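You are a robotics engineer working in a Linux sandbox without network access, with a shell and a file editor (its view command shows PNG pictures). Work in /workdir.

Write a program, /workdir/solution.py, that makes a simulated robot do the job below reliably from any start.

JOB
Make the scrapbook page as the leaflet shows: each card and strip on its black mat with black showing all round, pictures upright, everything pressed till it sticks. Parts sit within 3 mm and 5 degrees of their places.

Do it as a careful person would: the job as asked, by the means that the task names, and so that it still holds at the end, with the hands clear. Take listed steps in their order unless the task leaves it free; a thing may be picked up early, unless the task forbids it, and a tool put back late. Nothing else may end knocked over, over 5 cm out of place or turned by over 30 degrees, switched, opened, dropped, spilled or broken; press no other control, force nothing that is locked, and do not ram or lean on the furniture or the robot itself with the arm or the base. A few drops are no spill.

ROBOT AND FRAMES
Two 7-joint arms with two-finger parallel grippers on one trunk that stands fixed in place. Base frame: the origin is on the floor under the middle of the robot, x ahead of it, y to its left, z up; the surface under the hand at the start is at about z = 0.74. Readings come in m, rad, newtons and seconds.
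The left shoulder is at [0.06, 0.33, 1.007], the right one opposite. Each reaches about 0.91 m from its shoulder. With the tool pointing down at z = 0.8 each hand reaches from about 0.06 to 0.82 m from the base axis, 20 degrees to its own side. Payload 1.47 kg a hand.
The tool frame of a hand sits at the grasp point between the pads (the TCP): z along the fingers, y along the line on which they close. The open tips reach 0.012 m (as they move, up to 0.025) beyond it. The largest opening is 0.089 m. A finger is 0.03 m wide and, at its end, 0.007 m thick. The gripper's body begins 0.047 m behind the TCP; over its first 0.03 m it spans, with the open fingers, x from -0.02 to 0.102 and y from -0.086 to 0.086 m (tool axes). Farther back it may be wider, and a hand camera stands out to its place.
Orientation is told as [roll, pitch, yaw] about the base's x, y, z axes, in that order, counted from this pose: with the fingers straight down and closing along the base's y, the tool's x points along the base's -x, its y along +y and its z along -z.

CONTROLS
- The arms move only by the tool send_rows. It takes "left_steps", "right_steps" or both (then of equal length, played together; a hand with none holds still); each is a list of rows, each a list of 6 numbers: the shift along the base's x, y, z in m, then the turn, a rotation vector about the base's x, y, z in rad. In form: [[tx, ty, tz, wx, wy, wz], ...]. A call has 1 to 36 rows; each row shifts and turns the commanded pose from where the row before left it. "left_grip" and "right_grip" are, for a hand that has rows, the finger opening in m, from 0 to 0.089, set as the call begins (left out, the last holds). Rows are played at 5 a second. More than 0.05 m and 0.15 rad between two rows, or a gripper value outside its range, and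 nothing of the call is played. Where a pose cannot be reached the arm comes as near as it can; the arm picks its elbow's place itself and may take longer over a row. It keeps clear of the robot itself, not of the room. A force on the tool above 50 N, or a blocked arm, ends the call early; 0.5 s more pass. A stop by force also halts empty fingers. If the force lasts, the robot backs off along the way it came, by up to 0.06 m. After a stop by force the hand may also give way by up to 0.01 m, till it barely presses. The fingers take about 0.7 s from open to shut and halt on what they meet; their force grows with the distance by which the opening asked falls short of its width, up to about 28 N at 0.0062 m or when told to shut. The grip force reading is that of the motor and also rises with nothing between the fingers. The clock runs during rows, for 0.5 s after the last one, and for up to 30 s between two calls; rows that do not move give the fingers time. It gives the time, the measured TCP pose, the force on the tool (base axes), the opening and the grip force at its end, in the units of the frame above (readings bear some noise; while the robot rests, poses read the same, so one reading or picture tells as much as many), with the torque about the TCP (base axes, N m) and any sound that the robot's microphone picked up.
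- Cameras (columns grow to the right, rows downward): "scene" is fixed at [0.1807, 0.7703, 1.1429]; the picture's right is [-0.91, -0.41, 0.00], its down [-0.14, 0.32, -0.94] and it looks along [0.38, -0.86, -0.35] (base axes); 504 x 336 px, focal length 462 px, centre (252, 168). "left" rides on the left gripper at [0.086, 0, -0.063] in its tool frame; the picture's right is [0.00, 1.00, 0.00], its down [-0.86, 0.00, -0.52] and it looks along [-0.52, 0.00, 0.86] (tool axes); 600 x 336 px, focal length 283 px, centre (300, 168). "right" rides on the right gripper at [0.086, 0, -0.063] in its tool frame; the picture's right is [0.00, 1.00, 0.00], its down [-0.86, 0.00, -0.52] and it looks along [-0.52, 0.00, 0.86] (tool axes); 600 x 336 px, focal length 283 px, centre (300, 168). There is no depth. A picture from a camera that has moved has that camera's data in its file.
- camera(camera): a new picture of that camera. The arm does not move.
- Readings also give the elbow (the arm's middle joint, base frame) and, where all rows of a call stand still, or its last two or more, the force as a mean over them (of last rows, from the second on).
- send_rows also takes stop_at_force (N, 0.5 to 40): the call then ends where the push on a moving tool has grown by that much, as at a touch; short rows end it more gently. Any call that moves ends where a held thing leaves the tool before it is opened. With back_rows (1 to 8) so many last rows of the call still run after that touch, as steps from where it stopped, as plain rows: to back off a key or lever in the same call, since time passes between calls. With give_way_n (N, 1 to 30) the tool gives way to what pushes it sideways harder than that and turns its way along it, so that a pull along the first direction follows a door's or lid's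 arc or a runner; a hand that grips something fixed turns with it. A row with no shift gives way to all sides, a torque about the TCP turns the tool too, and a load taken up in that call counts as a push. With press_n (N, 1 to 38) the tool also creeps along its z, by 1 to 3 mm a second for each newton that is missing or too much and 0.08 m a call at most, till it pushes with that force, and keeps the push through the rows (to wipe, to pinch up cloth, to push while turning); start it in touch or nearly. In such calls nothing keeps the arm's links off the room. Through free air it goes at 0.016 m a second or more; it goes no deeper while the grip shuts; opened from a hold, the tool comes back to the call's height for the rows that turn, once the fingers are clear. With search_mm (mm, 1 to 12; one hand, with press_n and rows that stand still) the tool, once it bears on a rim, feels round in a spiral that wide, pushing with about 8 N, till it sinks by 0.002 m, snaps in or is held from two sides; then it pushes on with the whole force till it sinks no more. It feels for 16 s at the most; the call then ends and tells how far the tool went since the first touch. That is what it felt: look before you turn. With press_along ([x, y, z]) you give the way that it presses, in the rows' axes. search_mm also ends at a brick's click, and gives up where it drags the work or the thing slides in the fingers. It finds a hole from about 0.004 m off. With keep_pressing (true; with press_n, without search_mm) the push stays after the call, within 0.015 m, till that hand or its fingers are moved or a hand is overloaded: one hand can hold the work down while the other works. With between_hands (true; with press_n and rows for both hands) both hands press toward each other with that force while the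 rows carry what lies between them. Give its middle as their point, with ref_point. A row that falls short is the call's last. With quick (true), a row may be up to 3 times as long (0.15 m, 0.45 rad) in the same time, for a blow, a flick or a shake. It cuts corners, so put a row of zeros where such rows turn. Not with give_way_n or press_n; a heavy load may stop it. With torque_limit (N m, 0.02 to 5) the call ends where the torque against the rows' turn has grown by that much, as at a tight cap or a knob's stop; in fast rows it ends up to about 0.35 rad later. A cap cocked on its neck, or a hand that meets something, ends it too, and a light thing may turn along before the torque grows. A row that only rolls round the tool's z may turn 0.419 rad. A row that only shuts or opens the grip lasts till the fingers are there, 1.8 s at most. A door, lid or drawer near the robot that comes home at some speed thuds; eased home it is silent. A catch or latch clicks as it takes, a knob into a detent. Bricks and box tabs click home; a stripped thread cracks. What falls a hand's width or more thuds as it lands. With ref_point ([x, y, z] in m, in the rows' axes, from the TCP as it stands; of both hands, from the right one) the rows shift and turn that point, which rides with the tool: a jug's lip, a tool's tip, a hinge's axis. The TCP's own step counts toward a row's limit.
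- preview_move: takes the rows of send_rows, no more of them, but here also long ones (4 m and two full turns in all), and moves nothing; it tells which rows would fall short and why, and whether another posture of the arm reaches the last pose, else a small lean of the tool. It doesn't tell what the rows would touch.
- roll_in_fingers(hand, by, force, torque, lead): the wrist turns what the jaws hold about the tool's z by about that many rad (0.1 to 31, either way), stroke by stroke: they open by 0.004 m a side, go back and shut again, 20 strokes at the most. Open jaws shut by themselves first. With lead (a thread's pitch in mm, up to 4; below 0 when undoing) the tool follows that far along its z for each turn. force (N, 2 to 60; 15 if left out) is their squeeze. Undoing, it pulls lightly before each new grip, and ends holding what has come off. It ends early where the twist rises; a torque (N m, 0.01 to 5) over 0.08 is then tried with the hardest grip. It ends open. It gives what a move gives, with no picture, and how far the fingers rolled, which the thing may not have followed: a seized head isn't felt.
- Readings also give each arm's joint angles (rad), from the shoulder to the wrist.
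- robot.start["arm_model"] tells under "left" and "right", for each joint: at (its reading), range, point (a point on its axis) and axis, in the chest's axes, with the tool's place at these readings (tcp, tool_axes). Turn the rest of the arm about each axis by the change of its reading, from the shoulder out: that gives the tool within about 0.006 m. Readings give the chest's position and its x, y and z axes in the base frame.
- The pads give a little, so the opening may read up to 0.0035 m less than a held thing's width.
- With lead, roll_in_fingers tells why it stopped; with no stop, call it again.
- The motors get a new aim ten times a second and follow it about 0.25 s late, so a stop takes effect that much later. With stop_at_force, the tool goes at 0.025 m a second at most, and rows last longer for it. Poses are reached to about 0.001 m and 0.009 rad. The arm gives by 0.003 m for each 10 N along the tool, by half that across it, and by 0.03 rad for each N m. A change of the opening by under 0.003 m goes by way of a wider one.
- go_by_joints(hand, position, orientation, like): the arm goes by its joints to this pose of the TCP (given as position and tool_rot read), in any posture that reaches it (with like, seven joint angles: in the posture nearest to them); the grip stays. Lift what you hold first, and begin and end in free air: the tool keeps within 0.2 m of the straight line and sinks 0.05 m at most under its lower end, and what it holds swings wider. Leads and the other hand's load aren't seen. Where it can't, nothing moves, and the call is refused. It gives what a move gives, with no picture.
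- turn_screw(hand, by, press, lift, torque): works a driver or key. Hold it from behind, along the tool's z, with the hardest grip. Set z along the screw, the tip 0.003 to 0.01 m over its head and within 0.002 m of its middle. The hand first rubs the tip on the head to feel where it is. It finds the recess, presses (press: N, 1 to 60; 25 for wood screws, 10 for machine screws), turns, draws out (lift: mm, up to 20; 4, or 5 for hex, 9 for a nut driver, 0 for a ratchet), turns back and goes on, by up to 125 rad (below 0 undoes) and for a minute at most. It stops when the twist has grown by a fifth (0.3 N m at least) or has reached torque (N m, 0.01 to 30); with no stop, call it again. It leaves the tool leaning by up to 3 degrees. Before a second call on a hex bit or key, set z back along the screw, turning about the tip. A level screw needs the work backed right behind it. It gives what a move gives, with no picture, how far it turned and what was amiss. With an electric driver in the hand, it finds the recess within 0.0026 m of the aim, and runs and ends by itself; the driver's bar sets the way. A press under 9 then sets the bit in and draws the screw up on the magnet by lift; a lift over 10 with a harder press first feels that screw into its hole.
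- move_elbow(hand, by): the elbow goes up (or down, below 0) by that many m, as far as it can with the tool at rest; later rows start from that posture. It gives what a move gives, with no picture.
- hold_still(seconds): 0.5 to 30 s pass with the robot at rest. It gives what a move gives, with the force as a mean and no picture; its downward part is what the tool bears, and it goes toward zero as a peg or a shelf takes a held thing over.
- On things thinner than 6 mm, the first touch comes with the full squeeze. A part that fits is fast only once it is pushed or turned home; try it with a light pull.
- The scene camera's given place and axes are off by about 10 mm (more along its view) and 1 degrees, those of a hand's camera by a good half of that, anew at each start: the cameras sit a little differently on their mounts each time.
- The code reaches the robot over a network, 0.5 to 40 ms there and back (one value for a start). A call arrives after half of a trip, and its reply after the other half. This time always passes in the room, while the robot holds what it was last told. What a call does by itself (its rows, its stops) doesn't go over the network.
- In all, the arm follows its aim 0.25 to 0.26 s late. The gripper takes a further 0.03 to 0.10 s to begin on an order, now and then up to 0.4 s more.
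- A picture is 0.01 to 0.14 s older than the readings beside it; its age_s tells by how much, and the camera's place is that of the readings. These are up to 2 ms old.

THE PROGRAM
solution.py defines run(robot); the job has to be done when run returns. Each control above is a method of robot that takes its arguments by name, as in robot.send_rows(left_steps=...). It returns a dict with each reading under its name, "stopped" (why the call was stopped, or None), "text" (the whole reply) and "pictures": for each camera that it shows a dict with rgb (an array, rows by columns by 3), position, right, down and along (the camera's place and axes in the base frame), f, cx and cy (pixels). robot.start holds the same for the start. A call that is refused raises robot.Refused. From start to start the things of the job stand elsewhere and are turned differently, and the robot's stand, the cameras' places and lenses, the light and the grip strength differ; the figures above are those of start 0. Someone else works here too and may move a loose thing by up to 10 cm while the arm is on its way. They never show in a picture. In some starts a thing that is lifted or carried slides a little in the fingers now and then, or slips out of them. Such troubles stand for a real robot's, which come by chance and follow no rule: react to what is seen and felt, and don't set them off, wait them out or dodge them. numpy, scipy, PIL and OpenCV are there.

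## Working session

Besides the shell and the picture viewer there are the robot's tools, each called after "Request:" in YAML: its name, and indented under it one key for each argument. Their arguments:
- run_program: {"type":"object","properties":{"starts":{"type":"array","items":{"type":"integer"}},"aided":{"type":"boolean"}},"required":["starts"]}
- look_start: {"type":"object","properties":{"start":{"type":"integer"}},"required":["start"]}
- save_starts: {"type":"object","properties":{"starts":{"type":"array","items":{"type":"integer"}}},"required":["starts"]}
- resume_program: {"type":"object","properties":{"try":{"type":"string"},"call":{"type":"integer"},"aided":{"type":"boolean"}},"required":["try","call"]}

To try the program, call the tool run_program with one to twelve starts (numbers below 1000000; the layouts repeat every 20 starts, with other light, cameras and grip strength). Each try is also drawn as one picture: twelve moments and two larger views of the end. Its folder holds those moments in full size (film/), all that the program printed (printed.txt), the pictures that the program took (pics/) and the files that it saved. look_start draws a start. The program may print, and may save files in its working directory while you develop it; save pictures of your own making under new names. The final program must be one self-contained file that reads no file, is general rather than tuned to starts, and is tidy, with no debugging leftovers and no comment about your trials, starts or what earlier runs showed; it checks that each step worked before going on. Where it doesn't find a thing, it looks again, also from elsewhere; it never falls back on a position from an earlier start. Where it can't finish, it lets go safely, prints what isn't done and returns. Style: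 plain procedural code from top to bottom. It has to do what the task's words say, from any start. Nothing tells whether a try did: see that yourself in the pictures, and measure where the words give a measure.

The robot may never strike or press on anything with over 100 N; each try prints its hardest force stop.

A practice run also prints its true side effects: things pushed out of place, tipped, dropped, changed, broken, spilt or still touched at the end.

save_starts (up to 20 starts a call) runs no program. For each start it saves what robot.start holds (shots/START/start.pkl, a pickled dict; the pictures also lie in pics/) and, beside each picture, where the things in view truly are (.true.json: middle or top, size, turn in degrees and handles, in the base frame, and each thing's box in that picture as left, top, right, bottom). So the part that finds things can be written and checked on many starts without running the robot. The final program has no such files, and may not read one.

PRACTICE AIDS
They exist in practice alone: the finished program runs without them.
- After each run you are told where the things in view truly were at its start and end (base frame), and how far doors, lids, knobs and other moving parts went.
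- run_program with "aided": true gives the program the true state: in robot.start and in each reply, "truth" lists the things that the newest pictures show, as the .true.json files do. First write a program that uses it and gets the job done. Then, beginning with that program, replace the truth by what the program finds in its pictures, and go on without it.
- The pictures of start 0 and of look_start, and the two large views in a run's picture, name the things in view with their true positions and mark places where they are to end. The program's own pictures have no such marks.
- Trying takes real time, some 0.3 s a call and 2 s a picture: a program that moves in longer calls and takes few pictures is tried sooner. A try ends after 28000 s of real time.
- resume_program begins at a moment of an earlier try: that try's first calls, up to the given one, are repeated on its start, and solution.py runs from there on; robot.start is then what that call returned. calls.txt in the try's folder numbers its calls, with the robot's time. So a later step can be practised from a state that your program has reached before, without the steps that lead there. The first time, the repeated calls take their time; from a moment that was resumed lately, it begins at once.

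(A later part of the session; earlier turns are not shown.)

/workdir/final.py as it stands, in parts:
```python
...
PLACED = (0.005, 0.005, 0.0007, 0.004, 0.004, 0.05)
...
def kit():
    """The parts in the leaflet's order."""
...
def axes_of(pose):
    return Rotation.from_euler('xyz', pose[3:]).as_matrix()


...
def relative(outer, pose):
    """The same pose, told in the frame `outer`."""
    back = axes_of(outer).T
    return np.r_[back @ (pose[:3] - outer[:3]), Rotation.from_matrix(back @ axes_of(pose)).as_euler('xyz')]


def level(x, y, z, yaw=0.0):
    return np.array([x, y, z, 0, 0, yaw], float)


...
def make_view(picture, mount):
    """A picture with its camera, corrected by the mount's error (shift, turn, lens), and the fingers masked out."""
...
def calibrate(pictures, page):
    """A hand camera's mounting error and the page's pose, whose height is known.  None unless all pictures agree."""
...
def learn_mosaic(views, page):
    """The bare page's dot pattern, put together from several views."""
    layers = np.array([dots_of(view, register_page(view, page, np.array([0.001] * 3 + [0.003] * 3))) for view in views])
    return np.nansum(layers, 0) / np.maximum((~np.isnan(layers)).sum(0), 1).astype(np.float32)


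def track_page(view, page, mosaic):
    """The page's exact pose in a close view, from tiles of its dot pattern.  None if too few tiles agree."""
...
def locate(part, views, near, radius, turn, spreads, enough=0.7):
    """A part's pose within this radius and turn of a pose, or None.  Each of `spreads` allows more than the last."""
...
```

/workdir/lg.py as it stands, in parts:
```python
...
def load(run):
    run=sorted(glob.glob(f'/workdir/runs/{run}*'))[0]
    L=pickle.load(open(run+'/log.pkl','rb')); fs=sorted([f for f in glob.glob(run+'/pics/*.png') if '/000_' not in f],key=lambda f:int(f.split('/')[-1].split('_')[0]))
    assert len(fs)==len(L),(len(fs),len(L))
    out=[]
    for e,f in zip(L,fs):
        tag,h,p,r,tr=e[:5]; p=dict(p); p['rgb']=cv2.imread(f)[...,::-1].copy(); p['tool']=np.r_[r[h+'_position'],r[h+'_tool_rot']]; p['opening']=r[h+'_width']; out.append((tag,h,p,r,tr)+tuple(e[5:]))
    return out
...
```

Request:
run_program:
  starts: [100,101,102,103,104,105,106,107,108,109]

```text
start 100: the program ran to its end; ended at 1047 s after 844 calls; force stops 0; side effects: none; picture: runs/068_start100/film.png
truly, at the start (base frame, m): thin black strip middle [0.62, 0.185, 0.756], turned 0.0 degrees; orange pattern strip middle [0.62, 0.13, 0.756], turned 0.0 degrees; small black mat middle [0.695, -0.392, 0.756], turned -90.0 degrees; small beach print middle [0.695, -0.278, 0.756], turned -90.0 degrees; small black mat middle [0.585, -0.392, 0.756], turned -90.0 degrees; motto card middle [0.585, -0.278, 0.756], turned -90.0 degrees; small black mat middle [0.475, -0.392, 0.756], turned -90.0 degrees; small hills print middle [0.475, -0.278, 0.756], turned -90.0 degrees; broad black strip middle [0.62, 0.314, 0.756], turned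 0.0 degrees; grey marbled band middle [0.62, 0.246, 0.756], turned 0.0 degrees; gold chipboard star middle [0.462, 0.145, 0.757], turned -90.0 degrees; brown chipboard compass middle [0.46, 0.215, 0.756], turned -90.0 degrees; red chipboard aeroplane middle [0.46, 0.285, 0.757], turned -90.0 degrees; polka-dot album page middle [0.58, -0.06, 0.747], turned -90.0 degrees; pink project board middle [0.58, -0.06, 0.747], turned -90.0 degrees
truly, at the end (base frame, m): thin black strip middle [0.667, -0.06, 0.75], turned -90.0 degrees; orange pattern strip middle [0.667, -0.06, 0.754], turned -90.0 degrees; small black mat middle [0.59, -0.153, 0.75], turned -90.0 degrees; small beach print middle [0.591, 0.036, 0.754], turned -90.0 degrees; small black mat middle [0.591, -0.059, 0.75], turned -90.0 degrees; motto card middle [0.591, -0.059, 0.754], turned -89.0 degrees; small black mat middle [0.592, 0.035, 0.75], turned -90.0 degrees; small hills print middle [0.59, -0.152, 0.754], turned -90.0 degrees; broad black strip middle [0.511, -0.06, 0.75], turned -90.0 degrees; grey marbled band middle [0.511, -0.06, 0.754], turned -90.0 degrees; gold chipboard star middle [0.459, -0.169, 0.75], turned -90.0 degrees; brown chipboard compass middle [0.456, 0.051, 0.75], turned -91.0 degrees; red chipboard aeroplane middle [0.708, -0.175, 0.75], turned -90.0 degrees
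The page is finished.

start 101: the program ran to its end; ended at 950 s after 787 calls; force stops 0; side effects: none; picture: runs/068_start101/film.png
truly, at the start (base frame, m): thin black strip middle [0.42, 0.135, 0.756], turned 0.0 degrees; orange pattern strip middle [0.42, 0.08, 0.756], turned 0.0 degrees; small black mat middle [0.495, -0.442, 0.756], turned -90.0 degrees; small beach print middle [0.495, -0.328, 0.756], turned -90.0 degrees; small black mat middle [0.385, -0.442, 0.756], turned -90.0 degrees; motto card middle [0.385, -0.328, 0.756], turned -90.0 degrees; small black mat middle [0.275, -0.442, 0.756], turned -90.0 degrees; small hills print middle [0.275, -0.328, 0.756], turned -90.0 degrees; broad black strip middle [0.42, 0.264, 0.756], turned 0.0 degrees; grey marbled band middle [0.42, 0.196, 0.756], turned 0.0 degrees; gold chipboard star middle [0.262, 0.095, 0.757], turned -90.0 degrees; brown chipboard compass middle [0.26, 0.165, 0.756], turned -90.0 degrees; red chipboard aeroplane middle [0.26, 0.235, 0.757], turned -90.0 degrees; polka-dot album page middle [0.38, -0.11, 0.747], turned -90.0 degrees; pink project board middle [0.38, -0.11, 0.747], turned -90.0 degrees; scrapbook page leaflet middle [0.712, -0.187, 0.873], turned -88.0 degrees
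truly, at the end (base frame, m): thin black strip middle [0.467, -0.11, 0.75], turned -90.0 degrees; orange pattern strip middle [0.467, -0.111, 0.754], turned -90.0 degrees; small black mat middle [0.391, -0.204, 0.75], turned -91.0 degrees; small beach print middle [0.391, -0.016, 0.754], turned -89.0 degrees; small black mat middle [0.391, -0.015, 0.75], turned -89.0 degrees; motto card middle [0.39, -0.11, 0.754], turned -89.0 degrees; small black mat middle [0.391, -0.109, 0.75], turned -89.0 degrees; small hills print middle [0.391, -0.204, 0.754], turned -90.0 degrees; broad black strip middle [0.311, -0.11, 0.75], turned -90.0 degrees; grey marbled band middle [0.311, -0.111, 0.754], turned -90.0 degrees; gold chipboard star middle [0.259, -0.22, 0.75], turned -90.0 degrees; brown chipboard compass middle [0.257, -0.001, 0.75], turned -89.0 degrees; red chipboard aeroplane middle [0.508, -0.224, 0.75], turned -90.0 degrees
The page is finished.

start 102: the program ran to its end; ended at 999 s after 829 calls; force stops 0; side effects: none; picture: runs/068_start102/film.png
truly, at the start (base frame, m): thin black strip middle [0.57, 0.285, 0.756], turned 0.0 degrees; orange pattern strip middle [0.57, 0.23, 0.756], turned 0.0 degrees; small black mat middle [0.645, -0.292, 0.756], turned -90.0 degrees; small beach print middle [0.645, -0.178, 0.756], turned -90.0 degrees; small black mat middle [0.535, -0.292, 0.756], turned -90.0 degrees; motto card middle [0.535, -0.178, 0.756], turned -90.0 degrees; small black mat middle [0.425, -0.292, 0.756], turned -90.0 degrees; small hills print middle [0.425, -0.178, 0.756], turned -90.0 degrees; broad black strip middle [0.57, 0.414, 0.756], turned 0.0 degrees; grey marbled band middle [0.57, 0.346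, 0.756], turned 0.0 degrees; gold chipboard star middle [0.412, 0.245, 0.757], turned -90.0 degrees; brown chipboard compass middle [0.41, 0.315, 0.756], turned -90.0 degrees; red chipboard aeroplane middle [0.41, 0.385, 0.757], turned -90.0 degrees; polka-dot album page middle [0.53, 0.04, 0.747], turned -90.0 degrees; pink project board middle [0.53, 0.04, 0.747], turned -90.0 degrees
truly, at the end (base frame, m): thin black strip middle [0.617, 0.04, 0.75], turned -91.0 degrees; orange pattern strip middle [0.617, 0.041, 0.754], turned -90.0 degrees; small black mat middle [0.541, -0.053, 0.75], turned -90.0 degrees; small beach print middle [0.541, 0.134, 0.754], turned -91.0 degrees; small black mat middle [0.541, 0.041, 0.75], turned -89.0 degrees; motto card middle [0.541, 0.041, 0.754], turned -89.0 degrees; small black mat middle [0.541, 0.135, 0.75], turned -90.0 degrees; small hills print middle [0.541, -0.054, 0.754], turned -90.0 degrees; broad black strip middle [0.461, 0.04, 0.75], turned -90.0 degrees; grey marbled band middle [0.46, 0.041, 0.754], turned -90.0 degrees; gold chipboard star middle [0.409, -0.069, 0.75], turned -91.0 degrees; brown chipboard compass middle [0.407, 0.15, 0.75], turned -91.0 degrees; red chipboard aeroplane middle [0.658, -0.074, 0.75], turned -90.0 degrees
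The page is finished.

start 103: the program ran to its end; ended at 1110 s after 878 calls; force stops 0; side effects: none; picture: runs/068_start103/film.png
truly, at the start (base frame, m): thin black strip middle [0.62, 0.285, 0.756], turned 0.0 degrees; orange pattern strip middle [0.62, 0.23, 0.756], turned 0.0 degrees; small black mat middle [0.695, -0.292, 0.756], turned -90.0 degrees; small beach print middle [0.695, -0.178, 0.756], turned -90.0 degrees; small black mat middle [0.585, -0.292, 0.756], turned -90.0 degrees; motto card middle [0.585, -0.178, 0.756], turned -90.0 degrees; small black mat middle [0.475, -0.292, 0.756], turned -90.0 degrees; small hills print middle [0.475, -0.178, 0.756], turned -90.0 degrees; broad black strip middle [0.62, 0.414, 0.756], turned 0.0 degrees; grey marbled band middle [0.62, 0.346, 0.756], turned 0.0 degrees; gold chipboard star middle [0.462, 0.245, 0.757], turned -90.0 degrees; brown chipboard compass middle [0.46, 0.315, 0.756], turned -90.0 degrees; red chipboard aeroplane middle [0.46, 0.385, 0.757], turned -90.0 degrees; polka-dot album page middle [0.58, 0.04, 0.747], turned -90.0 degrees; pink project board middle [0.58, 0.04, 0.747], turned -90.0 degrees
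truly, at the end (base frame, m): thin black strip middle [0.666, 0.04, 0.75], turned -90.0 degrees; orange pattern strip middle [0.667, 0.041, 0.754], turned -90.0 degrees; small black mat middle [0.59, -0.053, 0.75], turned -91.0 degrees; small beach print middle [0.591, 0.135, 0.754], turned -90.0 degrees; small black mat middle [0.591, 0.041, 0.75], turned -90.0 degrees; motto card middle [0.59, 0.041, 0.754], turned -90.0 degrees; small black mat middle [0.591, 0.134, 0.75], turned -90.0 degrees; small hills print middle [0.59, -0.053, 0.754], turned -91.0 degrees; broad black strip middle [0.511, 0.041, 0.75], turned -90.0 degrees; grey marbled band middle [0.511, 0.041, 0.754], turned -90.0 degrees; gold chipboard star middle [0.457, -0.069, 0.75], turned -90.0 degrees; brown chipboard compass middle [0.458, 0.152, 0.75], turned -90.0 degrees; red chipboard aeroplane middle [0.707, -0.074, 0.75], turned -90.0 degrees
The aeroplane slipped out of the fingers.
The page is finished.

start 104: the program ran to its end; ended at 1143 s after 922 calls; force stops 0; side effects: none; picture: runs/068_start104/film.png
truly, at the start (base frame, m): thin black strip middle [0.57, 0.235, 0.756], turned 0.0 degrees; orange pattern strip middle [0.57, 0.18, 0.756], turned 0.0 degrees; small black mat middle [0.645, -0.342, 0.756], turned -90.0 degrees; small beach print middle [0.645, -0.228, 0.756], turned -90.0 degrees; small black mat middle [0.535, -0.342, 0.756], turned -90.0 degrees; motto card middle [0.535, -0.228, 0.756], turned -90.0 degrees; small black mat middle [0.425, -0.342, 0.756], turned -90.0 degrees; small hills print middle [0.425, -0.228, 0.756], turned -90.0 degrees; broad black strip middle [0.57, 0.364, 0.756], turned 0.0 degrees; grey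 marbled band middle [0.57, 0.296, 0.756], turned 0.0 degrees; gold chipboard star middle [0.412, 0.195, 0.757], turned -90.0 degrees; brown chipboard compass middle [0.41, 0.265, 0.756], turned -90.0 degrees; red chipboard aeroplane middle [0.41, 0.335, 0.757], turned -90.0 degrees; polka-dot album page middle [0.53, -0.01, 0.747], turned -90.0 degrees; pink project board middle [0.53, -0.01, 0.747], turned -90.0 degrees
truly, at the end (base frame, m): thin black strip middle [0.617, -0.009, 0.75], turned -90.0 degrees; orange pattern strip middle [0.617, -0.009, 0.754], turned -90.0 degrees; small black mat middle [0.54, -0.104, 0.75], turned -90.0 degrees; small beach print middle [0.541, 0.085, 0.754], turned -90.0 degrees; small black mat middle [0.54, 0.084, 0.75], turned -90.0 degrees; motto card middle [0.541, -0.01, 0.754], turned -90.0 degrees; small black mat middle [0.54, -0.009, 0.75], turned -89.0 degrees; small hills print middle [0.54, -0.104, 0.754], turned -90.0 degrees; broad black strip middle [0.461, -0.01, 0.75], turned -90.0 degrees; grey marbled band middle [0.461, -0.01, 0.754], turned -90.0 degrees; brown chipboard compass middle [0.407, 0.1, 0.75], turned -91.0 degrees; red chipboard aeroplane middle [0.658, -0.124, 0.751], turned -89.0 degrees
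The thin black strip was not seen to stay down; pressing it again.
The aeroplane was not seen to stay down; pressing it again.
The page is finished.

start 105: the program ran to its end; ended at 1092 s after 914 calls; force stops 0; side effects: none; picture: runs/068_start105/film.png
truly, at the start (base frame, m): thin black strip middle [0.57, 0.285, 0.756], turned 0.0 degrees; orange pattern strip middle [0.57, 0.23, 0.756], turned 0.0 degrees; small black mat middle [0.645, -0.292, 0.756], turned -90.0 degrees; small beach print middle [0.645, -0.178, 0.756], turned -90.0 degrees; small black mat middle [0.535, -0.292, 0.756], turned -90.0 degrees; motto card middle [0.535, -0.178, 0.756], turned -90.0 degrees; small black mat middle [0.425, -0.292, 0.756], turned -90.0 degrees; small hills print middle [0.425, -0.178, 0.756], turned -90.0 degrees; broad black strip middle [0.57, 0.414, 0.756], turned 0.0 degrees; grey marbled band middle [0.57, 0.346, 0.756], turned 0.0 degrees; gold chipboard star middle [0.412, 0.245, 0.757], turned -90.0 degrees; brown chipboard compass middle [0.41, 0.315, 0.756], turned -90.0 degrees; red chipboard aeroplane middle [0.41, 0.385, 0.757], turned -90.0 degrees; polka-dot album page middle [0.53, 0.04, 0.747], turned -90.0 degrees; pink project board middle [0.53, 0.04, 0.747], turned -90.0 degrees
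truly, at the end (base frame, m): thin black strip middle [0.616, 0.039, 0.75], turned -89.0 degrees; orange pattern strip middle [0.617, 0.039, 0.754], turned -90.0 degrees; small black mat middle [0.541, -0.055, 0.75], turned -90.0 degrees; small beach print middle [0.54, 0.134, 0.754], turned -90.0 degrees; small black mat middle [0.54, 0.042, 0.75], turned -90.0 degrees; motto card middle [0.54, 0.04, 0.754], turned -91.0 degrees; small black mat middle [0.54, 0.134, 0.75], turned -90.0 degrees; small hills print middle [0.541, -0.055, 0.754], turned -90.0 degrees; broad black strip middle [0.461, 0.039, 0.75], turned -90.0 degrees; grey marbled band middle [0.461, 0.04, 0.754], turned -90.0 degrees; gold chipboard star middle [0.409, -0.071, 0.75], turned -90.0 degrees; brown chipboard compass middle [0.406, 0.149, 0.75], turned -91.0 degrees; red chipboard aeroplane middle [0.657, -0.074, 0.75], turned -89.0 degrees
The orange strip was not seen to stay down; pressing it again.
The page is finished.

start 106: the program ran to its end; ended at 964 s after 776 calls; force stops 0; side effects: none; picture: runs/068_start106/film.png
truly, at the start (base frame, m): thin black strip middle [0.57, 0.185, 0.756], turned 0.0 degrees; orange pattern strip middle [0.57, 0.13, 0.756], turned 0.0 degrees; small black mat middle [0.645, -0.392, 0.756], turned -90.0 degrees; small beach print middle [0.645, -0.278, 0.756], turned -90.0 degrees; small black mat middle [0.535, -0.392, 0.756], turned -90.0 degrees; motto card middle [0.535, -0.278, 0.756], turned -90.0 degrees; small black mat middle [0.425, -0.392, 0.756], turned -90.0 degrees; small hills print middle [0.425, -0.278, 0.756], turned -90.0 degrees; broad black strip middle [0.57, 0.314, 0.756], turned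 0.0 degrees; grey marbled band middle [0.57, 0.246, 0.756], turned 0.0 degrees; gold chipboard star middle [0.412, 0.145, 0.757], turned -90.0 degrees; brown chipboard compass middle [0.41, 0.215, 0.756], turned -90.0 degrees; red chipboard aeroplane middle [0.41, 0.285, 0.757], turned -90.0 degrees; polka-dot album page middle [0.53, -0.06, 0.747], turned -90.0 degrees; pink project board middle [0.53, -0.06, 0.747], turned -90.0 degrees
truly, at the end (base frame, m): thin black strip middle [0.617, -0.058, 0.75], turned -90.0 degrees; orange pattern strip middle [0.617, -0.058, 0.754], turned -90.0 degrees; small black mat middle [0.541, -0.154, 0.75], turned -90.0 degrees; small beach print middle [0.541, 0.035, 0.754], turned -90.0 degrees; small black mat middle [0.541, 0.035, 0.75], turned -90.0 degrees; motto card middle [0.541, -0.06, 0.754], turned -90.0 degrees; small black mat middle [0.541, -0.059, 0.75], turned -91.0 degrees; small hills print middle [0.541, -0.153, 0.754], turned -90.0 degrees; broad black strip middle [0.461, -0.059, 0.75], turned -90.0 degrees; grey marbled band middle [0.461, -0.059, 0.754], turned -90.0 degrees; gold chipboard star middle [0.409, -0.169, 0.75], turned -90.0 degrees; brown chipboard compass middle [0.407, 0.05, 0.75], turned -90.0 degrees
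The page is finished.

start 107: the program ran to its end; ended at 1058 s after 869 calls; force stops 0; side effects: none; picture: runs/068_start107/film.png
truly, at the start (base frame, m): thin black strip middle [0.62, 0.335, 0.756], turned 0.0 degrees; orange pattern strip middle [0.62, 0.28, 0.756], turned 0.0 degrees; small black mat middle [0.695, -0.242, 0.756], turned -90.0 degrees; small beach print middle [0.695, -0.128, 0.756], turned -90.0 degrees; small black mat middle [0.585, -0.242, 0.756], turned -90.0 degrees; motto card middle [0.585, -0.128, 0.756], turned -90.0 degrees; small black mat middle [0.475, -0.242, 0.756], turned -90.0 degrees; small hills print middle [0.475, -0.128, 0.756], turned -90.0 degrees; broad black strip middle [0.62, 0.464, 0.756], turned 0.0 degrees; grey marbled band middle [0.62, 0.396, 0.756], turned 0.0 degrees; gold chipboard star middle [0.462, 0.295, 0.757], turned -90.0 degrees; brown chipboard compass middle [0.46, 0.365, 0.756], turned -90.0 degrees; red chipboard aeroplane middle [0.46, 0.435, 0.757], turned -90.0 degrees; polka-dot album page middle [0.58, 0.09, 0.747], turned -90.0 degrees; pink project board middle [0.58, 0.09, 0.747], turned -90.0 degrees
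truly, at the end (base frame, m): thin black strip middle [0.667, 0.09, 0.75], turned -90.0 degrees; orange pattern strip middle [0.666, 0.091, 0.754], turned -91.0 degrees; small black mat middle [0.592, -0.002, 0.75], turned -90.0 degrees; small beach print middle [0.592, 0.185, 0.754], turned -90.0 degrees; small black mat middle [0.591, 0.091, 0.75], turned -89.0 degrees; motto card middle [0.591, 0.091, 0.754], turned -89.0 degrees; small black mat middle [0.592, 0.184, 0.75], turned -90.0 degrees; small hills print middle [0.591, -0.004, 0.754], turned -90.0 degrees; broad black strip middle [0.511, 0.09, 0.75], turned -90.0 degrees; grey marbled band middle [0.511, 0.091, 0.754], turned -90.0 degrees; gold chipboard star middle [0.458, -0.019, 0.75], turned -91.0 degrees; brown chipboard compass middle [0.457, 0.201, 0.75], turned -90.0 degrees; red chipboard aeroplane middle [0.708, -0.024, 0.75], turned -90.0 degrees
The page is finished.

start 108: the program ran to its end; ended at 990 s after 814 calls; force stops 0; side effects: none; picture: runs/068_start108/film.png
truly, at the start (base frame, m): thin black strip middle [0.42, 0.335, 0.756], turned 0.0 degrees; orange pattern strip middle [0.42, 0.28, 0.756], turned 0.0 degrees; small black mat middle [0.495, -0.242, 0.756], turned -90.0 degrees; small beach print middle [0.495, -0.128, 0.756], turned -90.0 degrees; small black mat middle [0.385, -0.242, 0.756], turned -90.0 degrees; motto card middle [0.385, -0.128, 0.756], turned -90.0 degrees; broad black strip middle [0.42, 0.464, 0.756], turned 0.0 degrees; grey marbled band middle [0.42, 0.396, 0.756], turned 0.0 degrees; gold chipboard star middle [0.262, 0.295, 0.757], turned -90.0 degrees; brown chipboard compass middle [0.26, 0.365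, 0.756], turned -90.0 degrees; red chipboard aeroplane middle [0.26, 0.435, 0.757], turned -90.0 degrees; polka-dot album page middle [0.38, 0.09, 0.747], turned -90.0 degrees; pink project board middle [0.38, 0.09, 0.747], turned -90.0 degrees; scrapbook page leaflet middle [0.695, 0.121, 0.873], turned -100.0 degrees
truly, at the end (base frame, m): thin black strip middle [0.467, 0.089, 0.75], turned -90.0 degrees; orange pattern strip middle [0.467, 0.09, 0.754], turned -90.0 degrees; small black mat middle [0.391, -0.003, 0.75], turned -90.0 degrees; small beach print middle [0.391, 0.184, 0.754], turned -89.0 degrees; small black mat middle [0.391, 0.09, 0.75], turned -90.0 degrees; motto card middle [0.39, 0.09, 0.754], turned -90.0 degrees; small black mat middle [0.391, 0.184, 0.75], turned -90.0 degrees; small hills print middle [0.391, -0.004, 0.754], turned -90.0 degrees; broad black strip middle [0.311, 0.089, 0.75], turned -90.0 degrees; grey marbled band middle [0.311, 0.09, 0.754], turned -90.0 degrees; gold chipboard star middle [0.26, -0.02, 0.75], turned -90.0 degrees; brown chipboard compass middle [0.257, 0.199, 0.75], turned -89.0 degrees; red chipboard aeroplane middle [0.508, -0.025, 0.75], turned -90.0 degrees
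The page is finished.

start 109: the program ran to its end; ended at 1079 s after 894 calls; force stops 0; side effects: none; picture: runs/068_start109/film.png
truly, at the start (base frame, m): thin black strip middle [0.47, 0.285, 0.756], turned 0.0 degrees; orange pattern strip middle [0.47, 0.23, 0.756], turned 0.0 degrees; small black mat middle [0.545, -0.292, 0.756], turned -90.0 degrees; small beach print middle [0.545, -0.178, 0.756], turned -90.0 degrees; small black mat middle [0.435, -0.292, 0.756], turned -90.0 degrees; motto card middle [0.435, -0.178, 0.756], turned -90.0 degrees; small black mat middle [0.325, -0.292, 0.756], turned -90.0 degrees; small hills print middle [0.325, -0.178, 0.756], turned -90.0 degrees; broad black strip middle [0.47, 0.414, 0.756], turned 0.0 degrees; grey marbled band middle [0.47, 0.346, 0.756], turned 0.0 degrees; gold chipboard star middle [0.312, 0.245, 0.757], turned -90.0 degrees; brown chipboard compass middle [0.31, 0.315, 0.756], turned -90.0 degrees; red chipboard aeroplane middle [0.31, 0.385, 0.757], turned -90.0 degrees; polka-dot album page middle [0.43, 0.04, 0.747], turned -90.0 degrees; pink project board middle [0.43, 0.04, 0.747], turned -90.0 degrees; scrapbook page leaflet middle [0.745, 0.088, 0.873], turned -88.0 degrees
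truly, at the end (base frame, m): thin black strip middle [0.517, 0.04, 0.75], turned -90.0 degrees; orange pattern strip middle [0.517, 0.04, 0.754], turned -90.0 degrees; small black mat middle [0.44, -0.054, 0.75], turned -90.0 degrees; small beach print middle [0.441, 0.133, 0.754], turned -90.0 degrees; small black mat middle [0.439, 0.04, 0.75], turned -90.0 degrees; motto card middle [0.44, 0.039, 0.754], turned -90.0 degrees; small black mat middle [0.44, 0.133, 0.75], turned -90.0 degrees; small hills print middle [0.44, -0.055, 0.754], turned -89.0 degrees; broad black strip middle [0.36, 0.039, 0.75], turned -90.0 degrees; grey marbled band middle [0.361, 0.039, 0.754], turned -90.0 degrees; gold chipboard star middle [0.309, -0.072, 0.751], turned -90.0 degrees; brown chipboard compass middle [0.306, 0.149, 0.75], turned -91.0 degrees; red chipboard aeroplane middle [0.558, -0.076, 0.751], turned -90.0 degrees
The thin black strip was not seen to stay down; pressing it again.
The page is finished.
```

View /workdir/runs/068_start104/film.png

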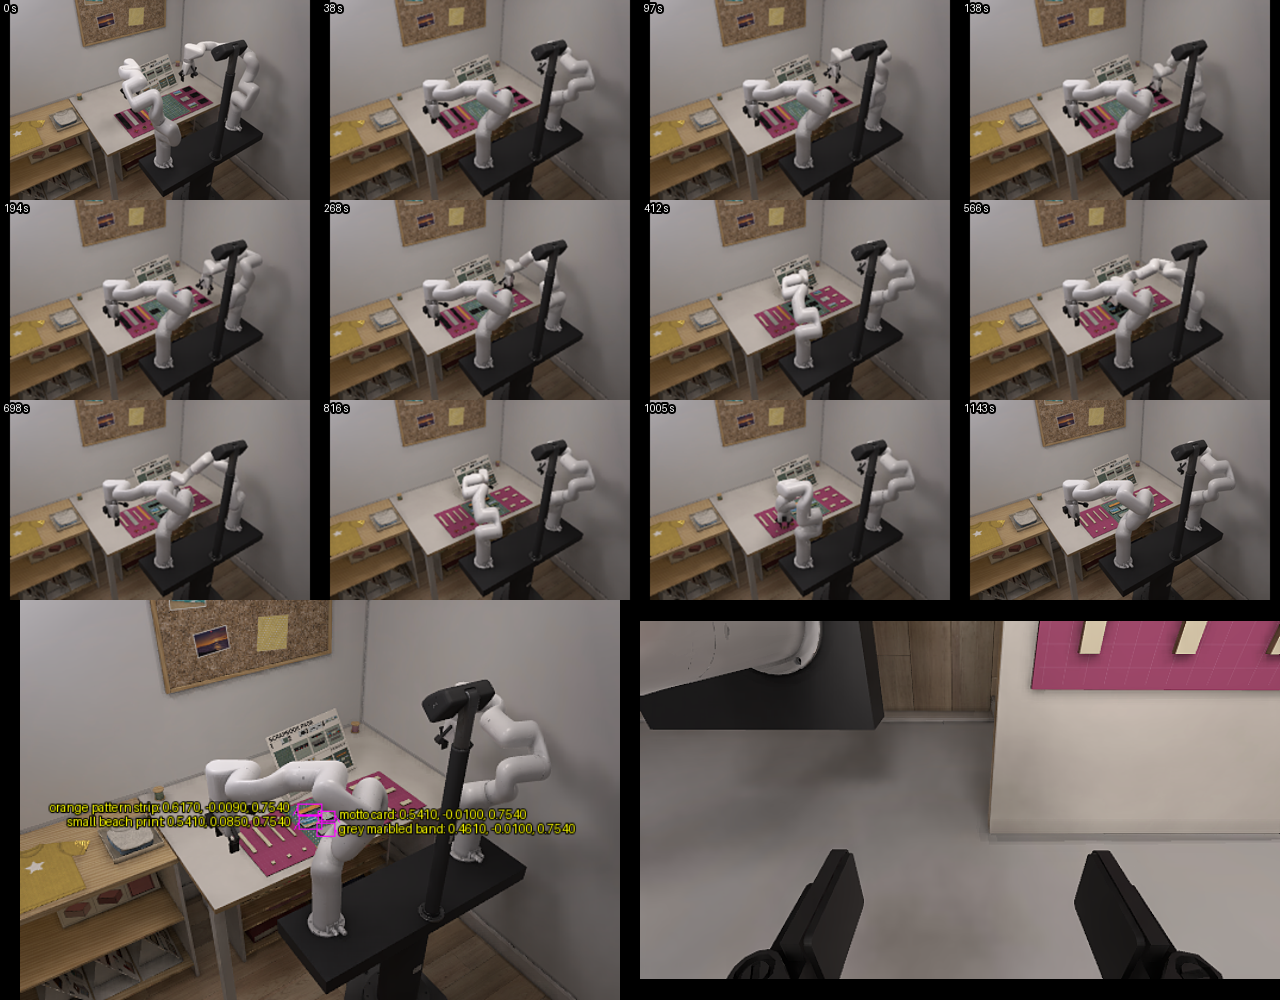

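View /workdir/runs/068_start106/film.png

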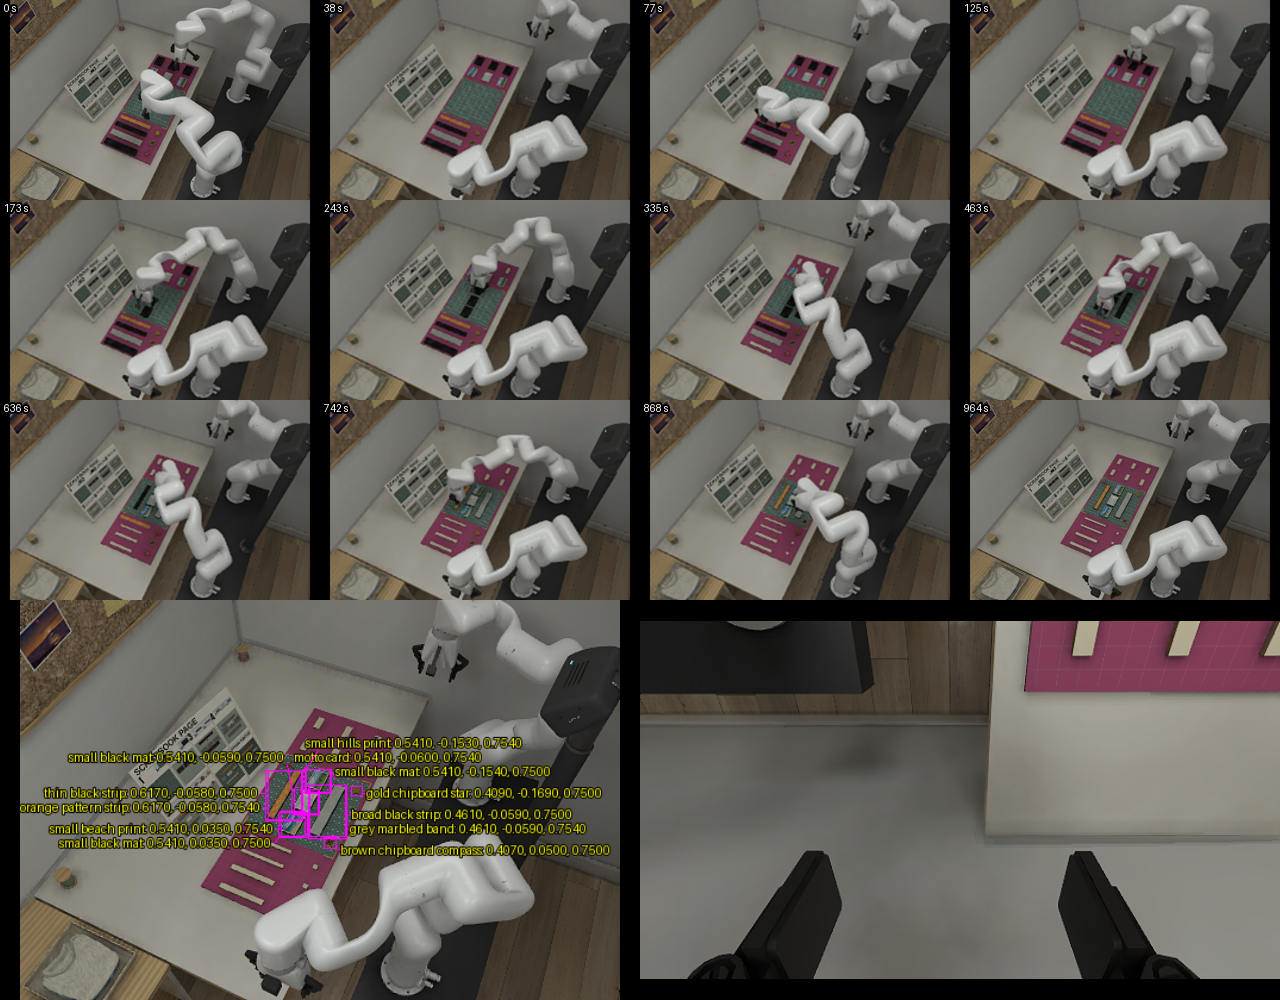

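```bash
cd /workdir; ls runs/068_start104 runs/068_start104/film; ls runs/068_start104/pics | tail -30; cat runs/068_start104/printed.txt; tail -5 runs/068_start104/calls.txt
```

```text
runs/068_start104:
calls.txt
film
film.png
pics
printed.txt
solution.py

runs/068_start104/film:
00_0s.png
01_38s.png
02_97s.png
03_138s.png
04_194s.png
05_268s.png
06_412s.png
07_566s.png
08_698s.png
09_816s.png
10_1005s.png
11_1143s.png
907_left.json
907_left.png
910_left.json
910_left.png
922_left.json
922_left.png
930_left.json
930_left.png
941_left.json
941_left.png
944_left.json
944_left.png
947_left.json
947_left.png
950_left.json
950_left.png
953_left.json
953_left.png
956_left.json
956_left.png
959_left.json
959_left.png
963_left.json
963_left.png
970_right.json
970_right.png
976_right.json
976_right.png
979_right.json
979_right.png
The thin black strip was not seen to stay down; pressing it again.
The aeroplane was not seen to stay down; pressing it again.
The page is finished.
918 1137.8 s send_rows
919 1138.9 s hold_still
920 1139.0 s camera
921 1141.1 s send_rows
922 1143.0 s go_by_joints
```

```bash
cd /workdir; cat > endpics.py <<'E'
import sys,glob,cv2,numpy as np
rows=[]
for run in sys.argv[2:]:
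    fs=sorted(glob.glob(f'runs/{run}/pics/*.png'),key=lambda f:int(f.split('/')[-1].split('_')[0]))[-8:]
    ims=[]
    for f in fs:
        im=np.clip(cv2.imread(f)*1.3,0,255).astype('u1'); cv2.putText(im,run[4:]+' '+f.split('/')[-1][:-4],(5,328),0,.7,(0,255,255),2); ims.append(cv2.resize(im,(450,252),interpolation=cv2.INTER_AREA))
    rows+=[np.hstack(ims[:4]),np.hstack(ims[4:])]
cv2.imwrite(sys.argv[1],np.vstack(rows))
E
python3 endpics.py v/e1.png 068_start104 068_start106
```

```text
(no output)
```

View /workdir/v/e1.png

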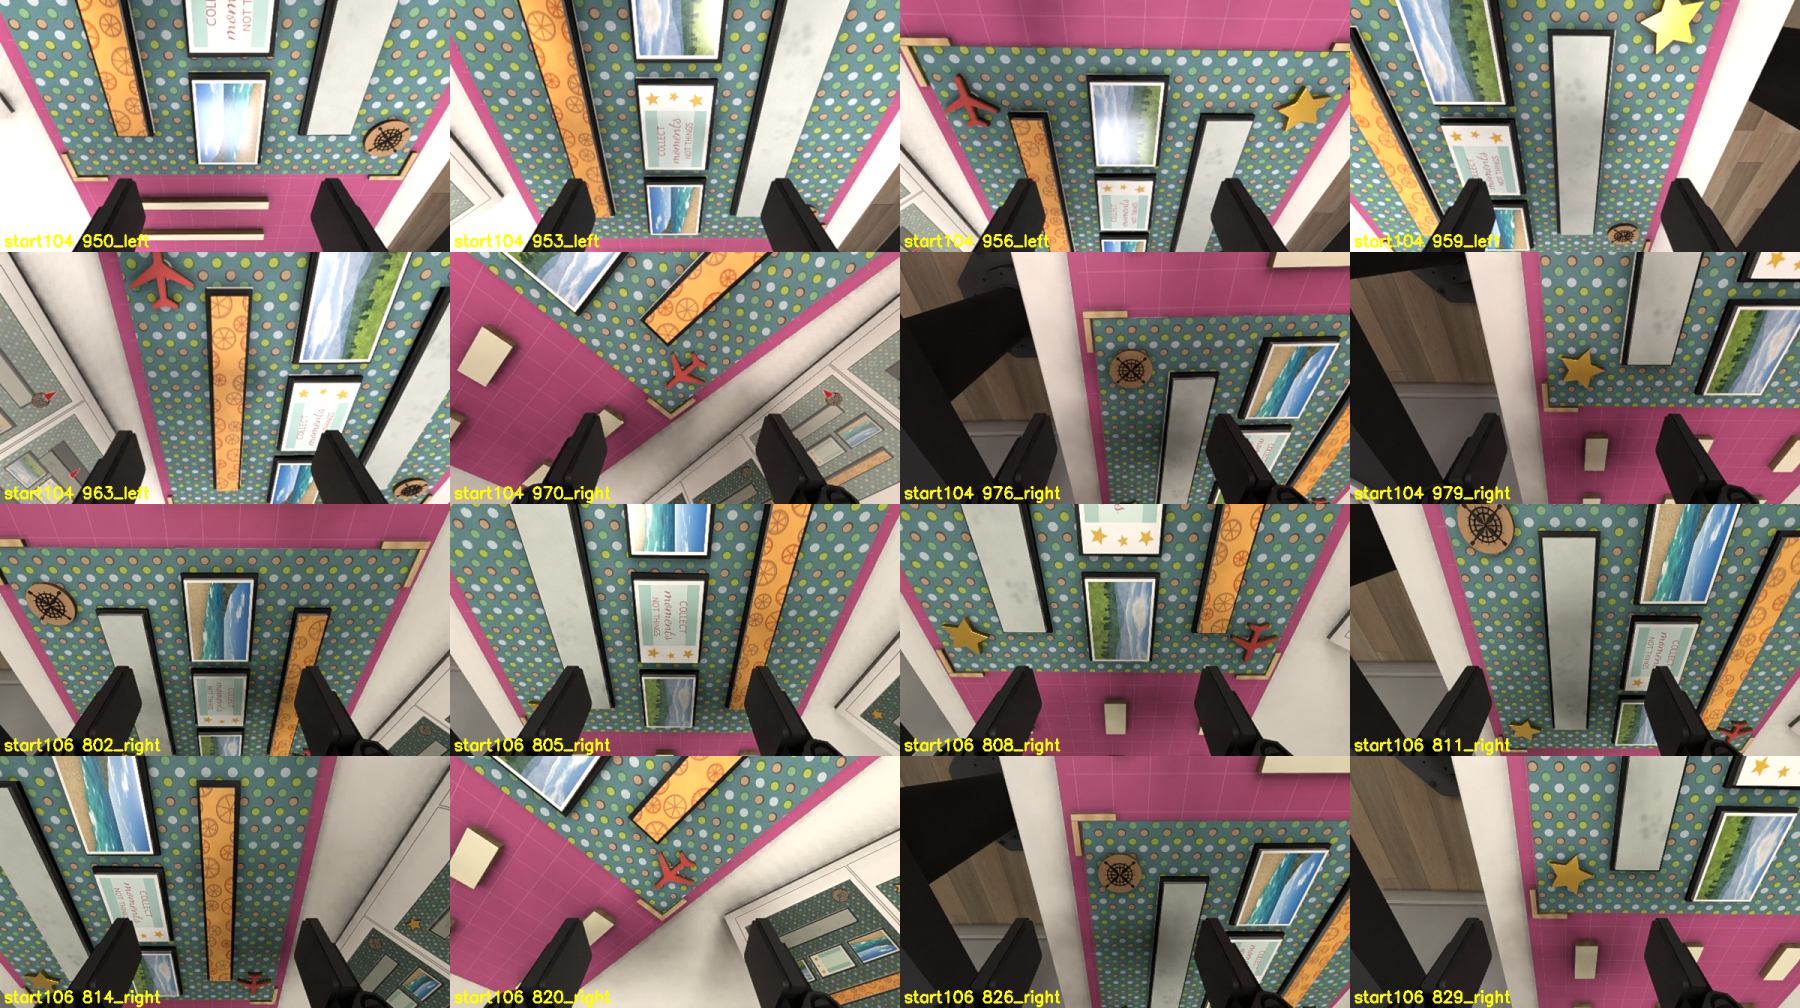

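```bash
cd /workdir; cat > meas.py <<'E'
import numpy as np
# thin, orange, matR, beach, matM, motto, matL, hills, broad, grey, star, compass, plane : x y yaw (mm, deg) from the run's report
N='thin orange matR beach matM motto matL hills broad grey star compass plane'.split()
T=np.array([(86,0),(86,0),(10,-94),(10,94),(10,0),(10,0),(10,94),(10,-94),(-70,0),(-70,0),(-122.1,-110),(-124,110),(127,-114.6)])
n=np.nan
R={100:((580,-60),[667,-60,0,667,-60,0,590,-153,0,591,36,0,591,-59,0,591,-59,1,592,35,0,590,-152,0,511,-60,0,511,-60,0,459,-169,0,456,51,-1,708,-175,0]),
101:((380,-110),[467,-110,0,467,-111,0,391,-204,-1,391,-16,1,391,-109,1,390,-110,1,391,-15,1,391,-204,0,311,-110,0,311,-111,0,259,-220,0,257,-1,1,508,-224,0]),
102:((530,40),[617,40,-1,617,41,0,541,-53,0,541,134,-1,541,41,1,541,41,1,541,135,0,541,-54,0,461,40,0,460,41,0,409,-69,-1,407,150,-1,658,-74,0]),
103:((580,40),[666,40,0,667,41,0,590,-53,-1,591,135,0,591,41,0,590,41,0,591,134,0,590,-53,-1,511,41,0,511,41,0,457,-69,0,458,152,0,707,-74,0]),
104:((530,-10),[617,-9,0,617,-9,0,540,-104,0,541,85,0,540,-9,1,541,-10,0,540,84,0,540,-104,0,461,-10,0,461,-10,0,n,n,n,407,100,-1,658,-124,1]),
105:((530,40),[616,39,1,617,39,0,541,-55,0,540,134,0,540,42,0,540,40,-1,540,134,0,541,-55,0,461,39,0,461,40,0,409,-71,0,406,149,-1,657,-74,1]),
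106:((530,-60),[617,-58,0,617,-58,0,541,-154,0,541,35,0,541,-59,-1,541,-60,0,541,35,0,541,-153,0,461,-59,0,461,-59,0,409,-169,0,407,50,0,n,n,n]),
107:((580,90),[667,90,0,666,91,-1,592,-2,0,592,185,0,591,91,1,591,91,1,592,184,0,591,-4,0,511,90,0,511,91,0,458,-19,-1,457,201,0,708,-24,0]),
108:((380,90),[467,89,0,467,90,0,391,-3,0,391,184,1,391,90,0,390,90,0,391,184,0,391,-4,0,311,89,0,311,90,0,260,-20,0,257,199,1,508,-25,0]),
109:((430,40),[517,40,0,517,40,0,440,-54,0,441,133,0,439,40,0,440,39,0,440,133,0,440,-55,1,360,39,0,361,39,0,309,-72,0,306,149,-1,558,-76,0])}
if __name__=='__main__':
  for s,(P,v) in R.items():
    v=np.array(v,float).reshape(-1,3); e=v[:,:2]-P-T; d=np.linalg.norm(e,axis=1); sh=np.nanmean(e,0); d2=np.linalg.norm(e-sh,axis=1)
    rel=max(np.abs(v[a,:2]-v[b,:2]).max() for a,b in((0,1),(2,7),(4,5),(6,3),(8,9)))
    print(s,'worst vs page at start %.1f (%s); common shift'%(np.nanmax(d),N[np.nanargmax(d)]),sh.round(1),'worst without it %.1f'%np.nanmax(d2),'turn',np.nanmax(abs(v[:,2])),'card vs mat',rel)
E
python3 meas.py; cat runs/068_start104/pics/979_right.json | head -30
cat > endm.py <<'E'
import sys,glob,json,cv2
from final import *
from meas import R
np.set_printoptions(precision=1,suppress=True)
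def pic(f):
    j=json.load(open(f[:-4]+'.json')); j=j.get('camera_data',j)
    p={k:np.array(j[k]) for k in('position','right','down','along')}; p.update({k:j[k] for k in('f','cx','cy')}); p['rgb']=cv2.imread(f)[...,::-1].copy(); p['opening']=.089
    C=np.stack([p['right'],p['down'],p['along']],1); M=np.array([[0,1,0],[-.856,0,-.517],[-.517,0,.856]]).T; A=C@M.T
    p['tool']=np.r_[p['position']-A@[.086,0,-.063],Rotation.from_matrix(A*[-1,1,-1]).as_euler('xyz')]; return p
for run in sys.argv[1:]:
    fs=sorted([f for f in glob.glob(f'runs/{run}/pics/*.png') if '/000_' not in f],key=lambda f:int(f.split('/')[-1].split('_')[0]))
    P=R[int(run[-3:])][0]; cal={}
    for h,k in(('left',0),('right',4)):
        ps=[pic(f) for f in fs[k:k+4]]; m,pg=calibrate(ps,level(P[0]/1e3,P[1]/1e3,.748)); cal[h]=m,pg,learn_mosaic([make_view(p,m) for p in ps],pg)
    for f,part in zip(fs[-8:],kit()[5:]):
        m,pg,mo=cal['left' if 'left' in f else 'right']; v=make_view(pic(f),m); pg=track_page(v,pg,mo)
        v.origin,v.axes=(v.origin-pg[:3])@axes_of(pg),axes_of(pg).T@v.axes; g=level(*part.place,part.base)
        q=locate(part,[v],g,.015,.2,(PLACED,)); e=relative(g,q); print(run,part.name,'off',e[:2]*1e3,'turn %.1f'%np.degrees(e[5]),'page at',pg[:2]*1e3)
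E
python3 endm.py 068_start104 068_start106
```

```text
100 worst vs page at start 2.2 (beach); common shift [0.9 0.7] worst without it 1.5 turn 1.0 card vs mat 1.0
101 worst vs page at start 1.4 (orange); common shift [ 0.9 -0. ] worst without it 1.0 turn 1.0 card vs mat 1.0
102 worst vs page at start 1.5 (star); common shift [0.9 0.6] worst without it 1.0 turn 1.0 card vs mat 1.0
103 worst vs page at start 2.8 (compass); common shift [0.5 0.9] worst without it 1.8 turn 1.0 card vs mat 1.0
104 worst vs page at start 1.4 (thin); common shift [0.7 0.4] worst without it 0.9 turn 1.0 card vs mat 1.0
105 worst vs page at start 2.0 (matM); common shift [ 0.5 -0.3] worst without it 2.4 turn 1.0 card vs mat 2.0
106 worst vs page at start 2.2 (thin); common shift [1.  0.9] worst without it 1.1 turn 1.0 card vs mat 1.0
107 worst vs page at start 2.8 (matR); common shift [1.1 0.7] worst without it 1.6 turn 1.0 card vs mat 2.0
108 worst vs page at start 2.1 (star); common shift [ 1.  -0.2] worst without it 1.2 turn 1.0 card vs mat 1.0
109 worst vs page at start 2.3 (star); common shift [ 0.4 -0.8] worst without it 1.6 turn 1.0 card vs mat 1.0
{"position": [0.4046, -0.0352, 0.8958], "right": [1.0, 0.0025, -0.0027], "down": [0.0036, -0.8512, 0.5249], "along": [-0.001, -0.5249, -0.8512], "f": 283.0, "cx": 300.0, "cy": 168.0, "age_s": 0.033}068_start104 beach print off [0.4 0.8] turn 0.1 page at [531.1 -10.8]
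068_start104 motto card off [0.5 0. ] turn 0.0 page at [530.8 -10.7]
068_start104 hills print off [0.3 0. ] turn 0.4 page at [530.9 -10.6]
068_start104 grey band off [ 0.7 -0.3] turn 0.4 page at [530.8 -10.3]
068_start104 orange strip off [0.5 0.9] turn -0.2 page at [530.6 -10.5]
068_start104 aeroplane off [0.8 1.4] turn 0.6 page at [529.2 -11.1]
068_start104 compass off [ 0.5 -0.4] turn -1.5 page at [529.5 -10.9]
068_start104 star off [ 0.5 -0.1] turn 0.3 page at [529.2 -11. ]
068_start106 beach print off [0.  0.2] turn 0.4 page at [531.5 -60.7]
068_start106 motto card off [ 0.3 -0.2] turn 0.3 page at [531.3 -60.8]
068_start106 hills print off [0.1 0.4] turn 0.4 page at [531.  -60.7]
068_start106 grey band off [0.4 0.3] turn -0.0 page at [531.6 -60.4]
068_start106 orange strip off [-0.3  1.2] turn 0.2 page at [531.3 -60.8]
068_start106 aeroplane off [-0.9 -0.4] turn 0.1 page at [530.9 -60.9]
068_start106 compass off [-0.3 -0.6] turn -0.5 page at [531.7 -60.4]
068_start106 star off [-0.2  0.4] turn 0.6 page at [531.2 -60.6]
```

```bash
cd /workdir; cat > end3.py <<'E'
import sys,glob,cv2,numpy as np
cells=[]
for run in sys.argv[2:]:
    fs=sorted(glob.glob(f'runs/{run}/pics/*.png'),key=lambda f:int(f.split('/')[-1].split('_')[0]))[-8:]
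    for f in (fs[0],fs[2]):
        im=np.clip(cv2.imread(f)*1.25,0,255).astype('u1'); cv2.putText(im,run[4:],(5,328),0,.7,(0,255,255),2); cells.append(cv2.resize(im,(450,252),interpolation=cv2.INTER_AREA))
cv2.imwrite(sys.argv[1],np.vstack([np.hstack(cells[i:i+4]) for i in range(0,len(cells),4)]))
E
python3 end3.py v/e1.png 068_start10{0,1,2,3,5,7,8,9}; ls v | grep -i -E "leaf|lf" | head; ls pics shots | head -30
```

```text
pics:

shots:
0
1
10
11
12
13
14
15
16
17
18
19
2
3
4
5
6
7
8
9
```

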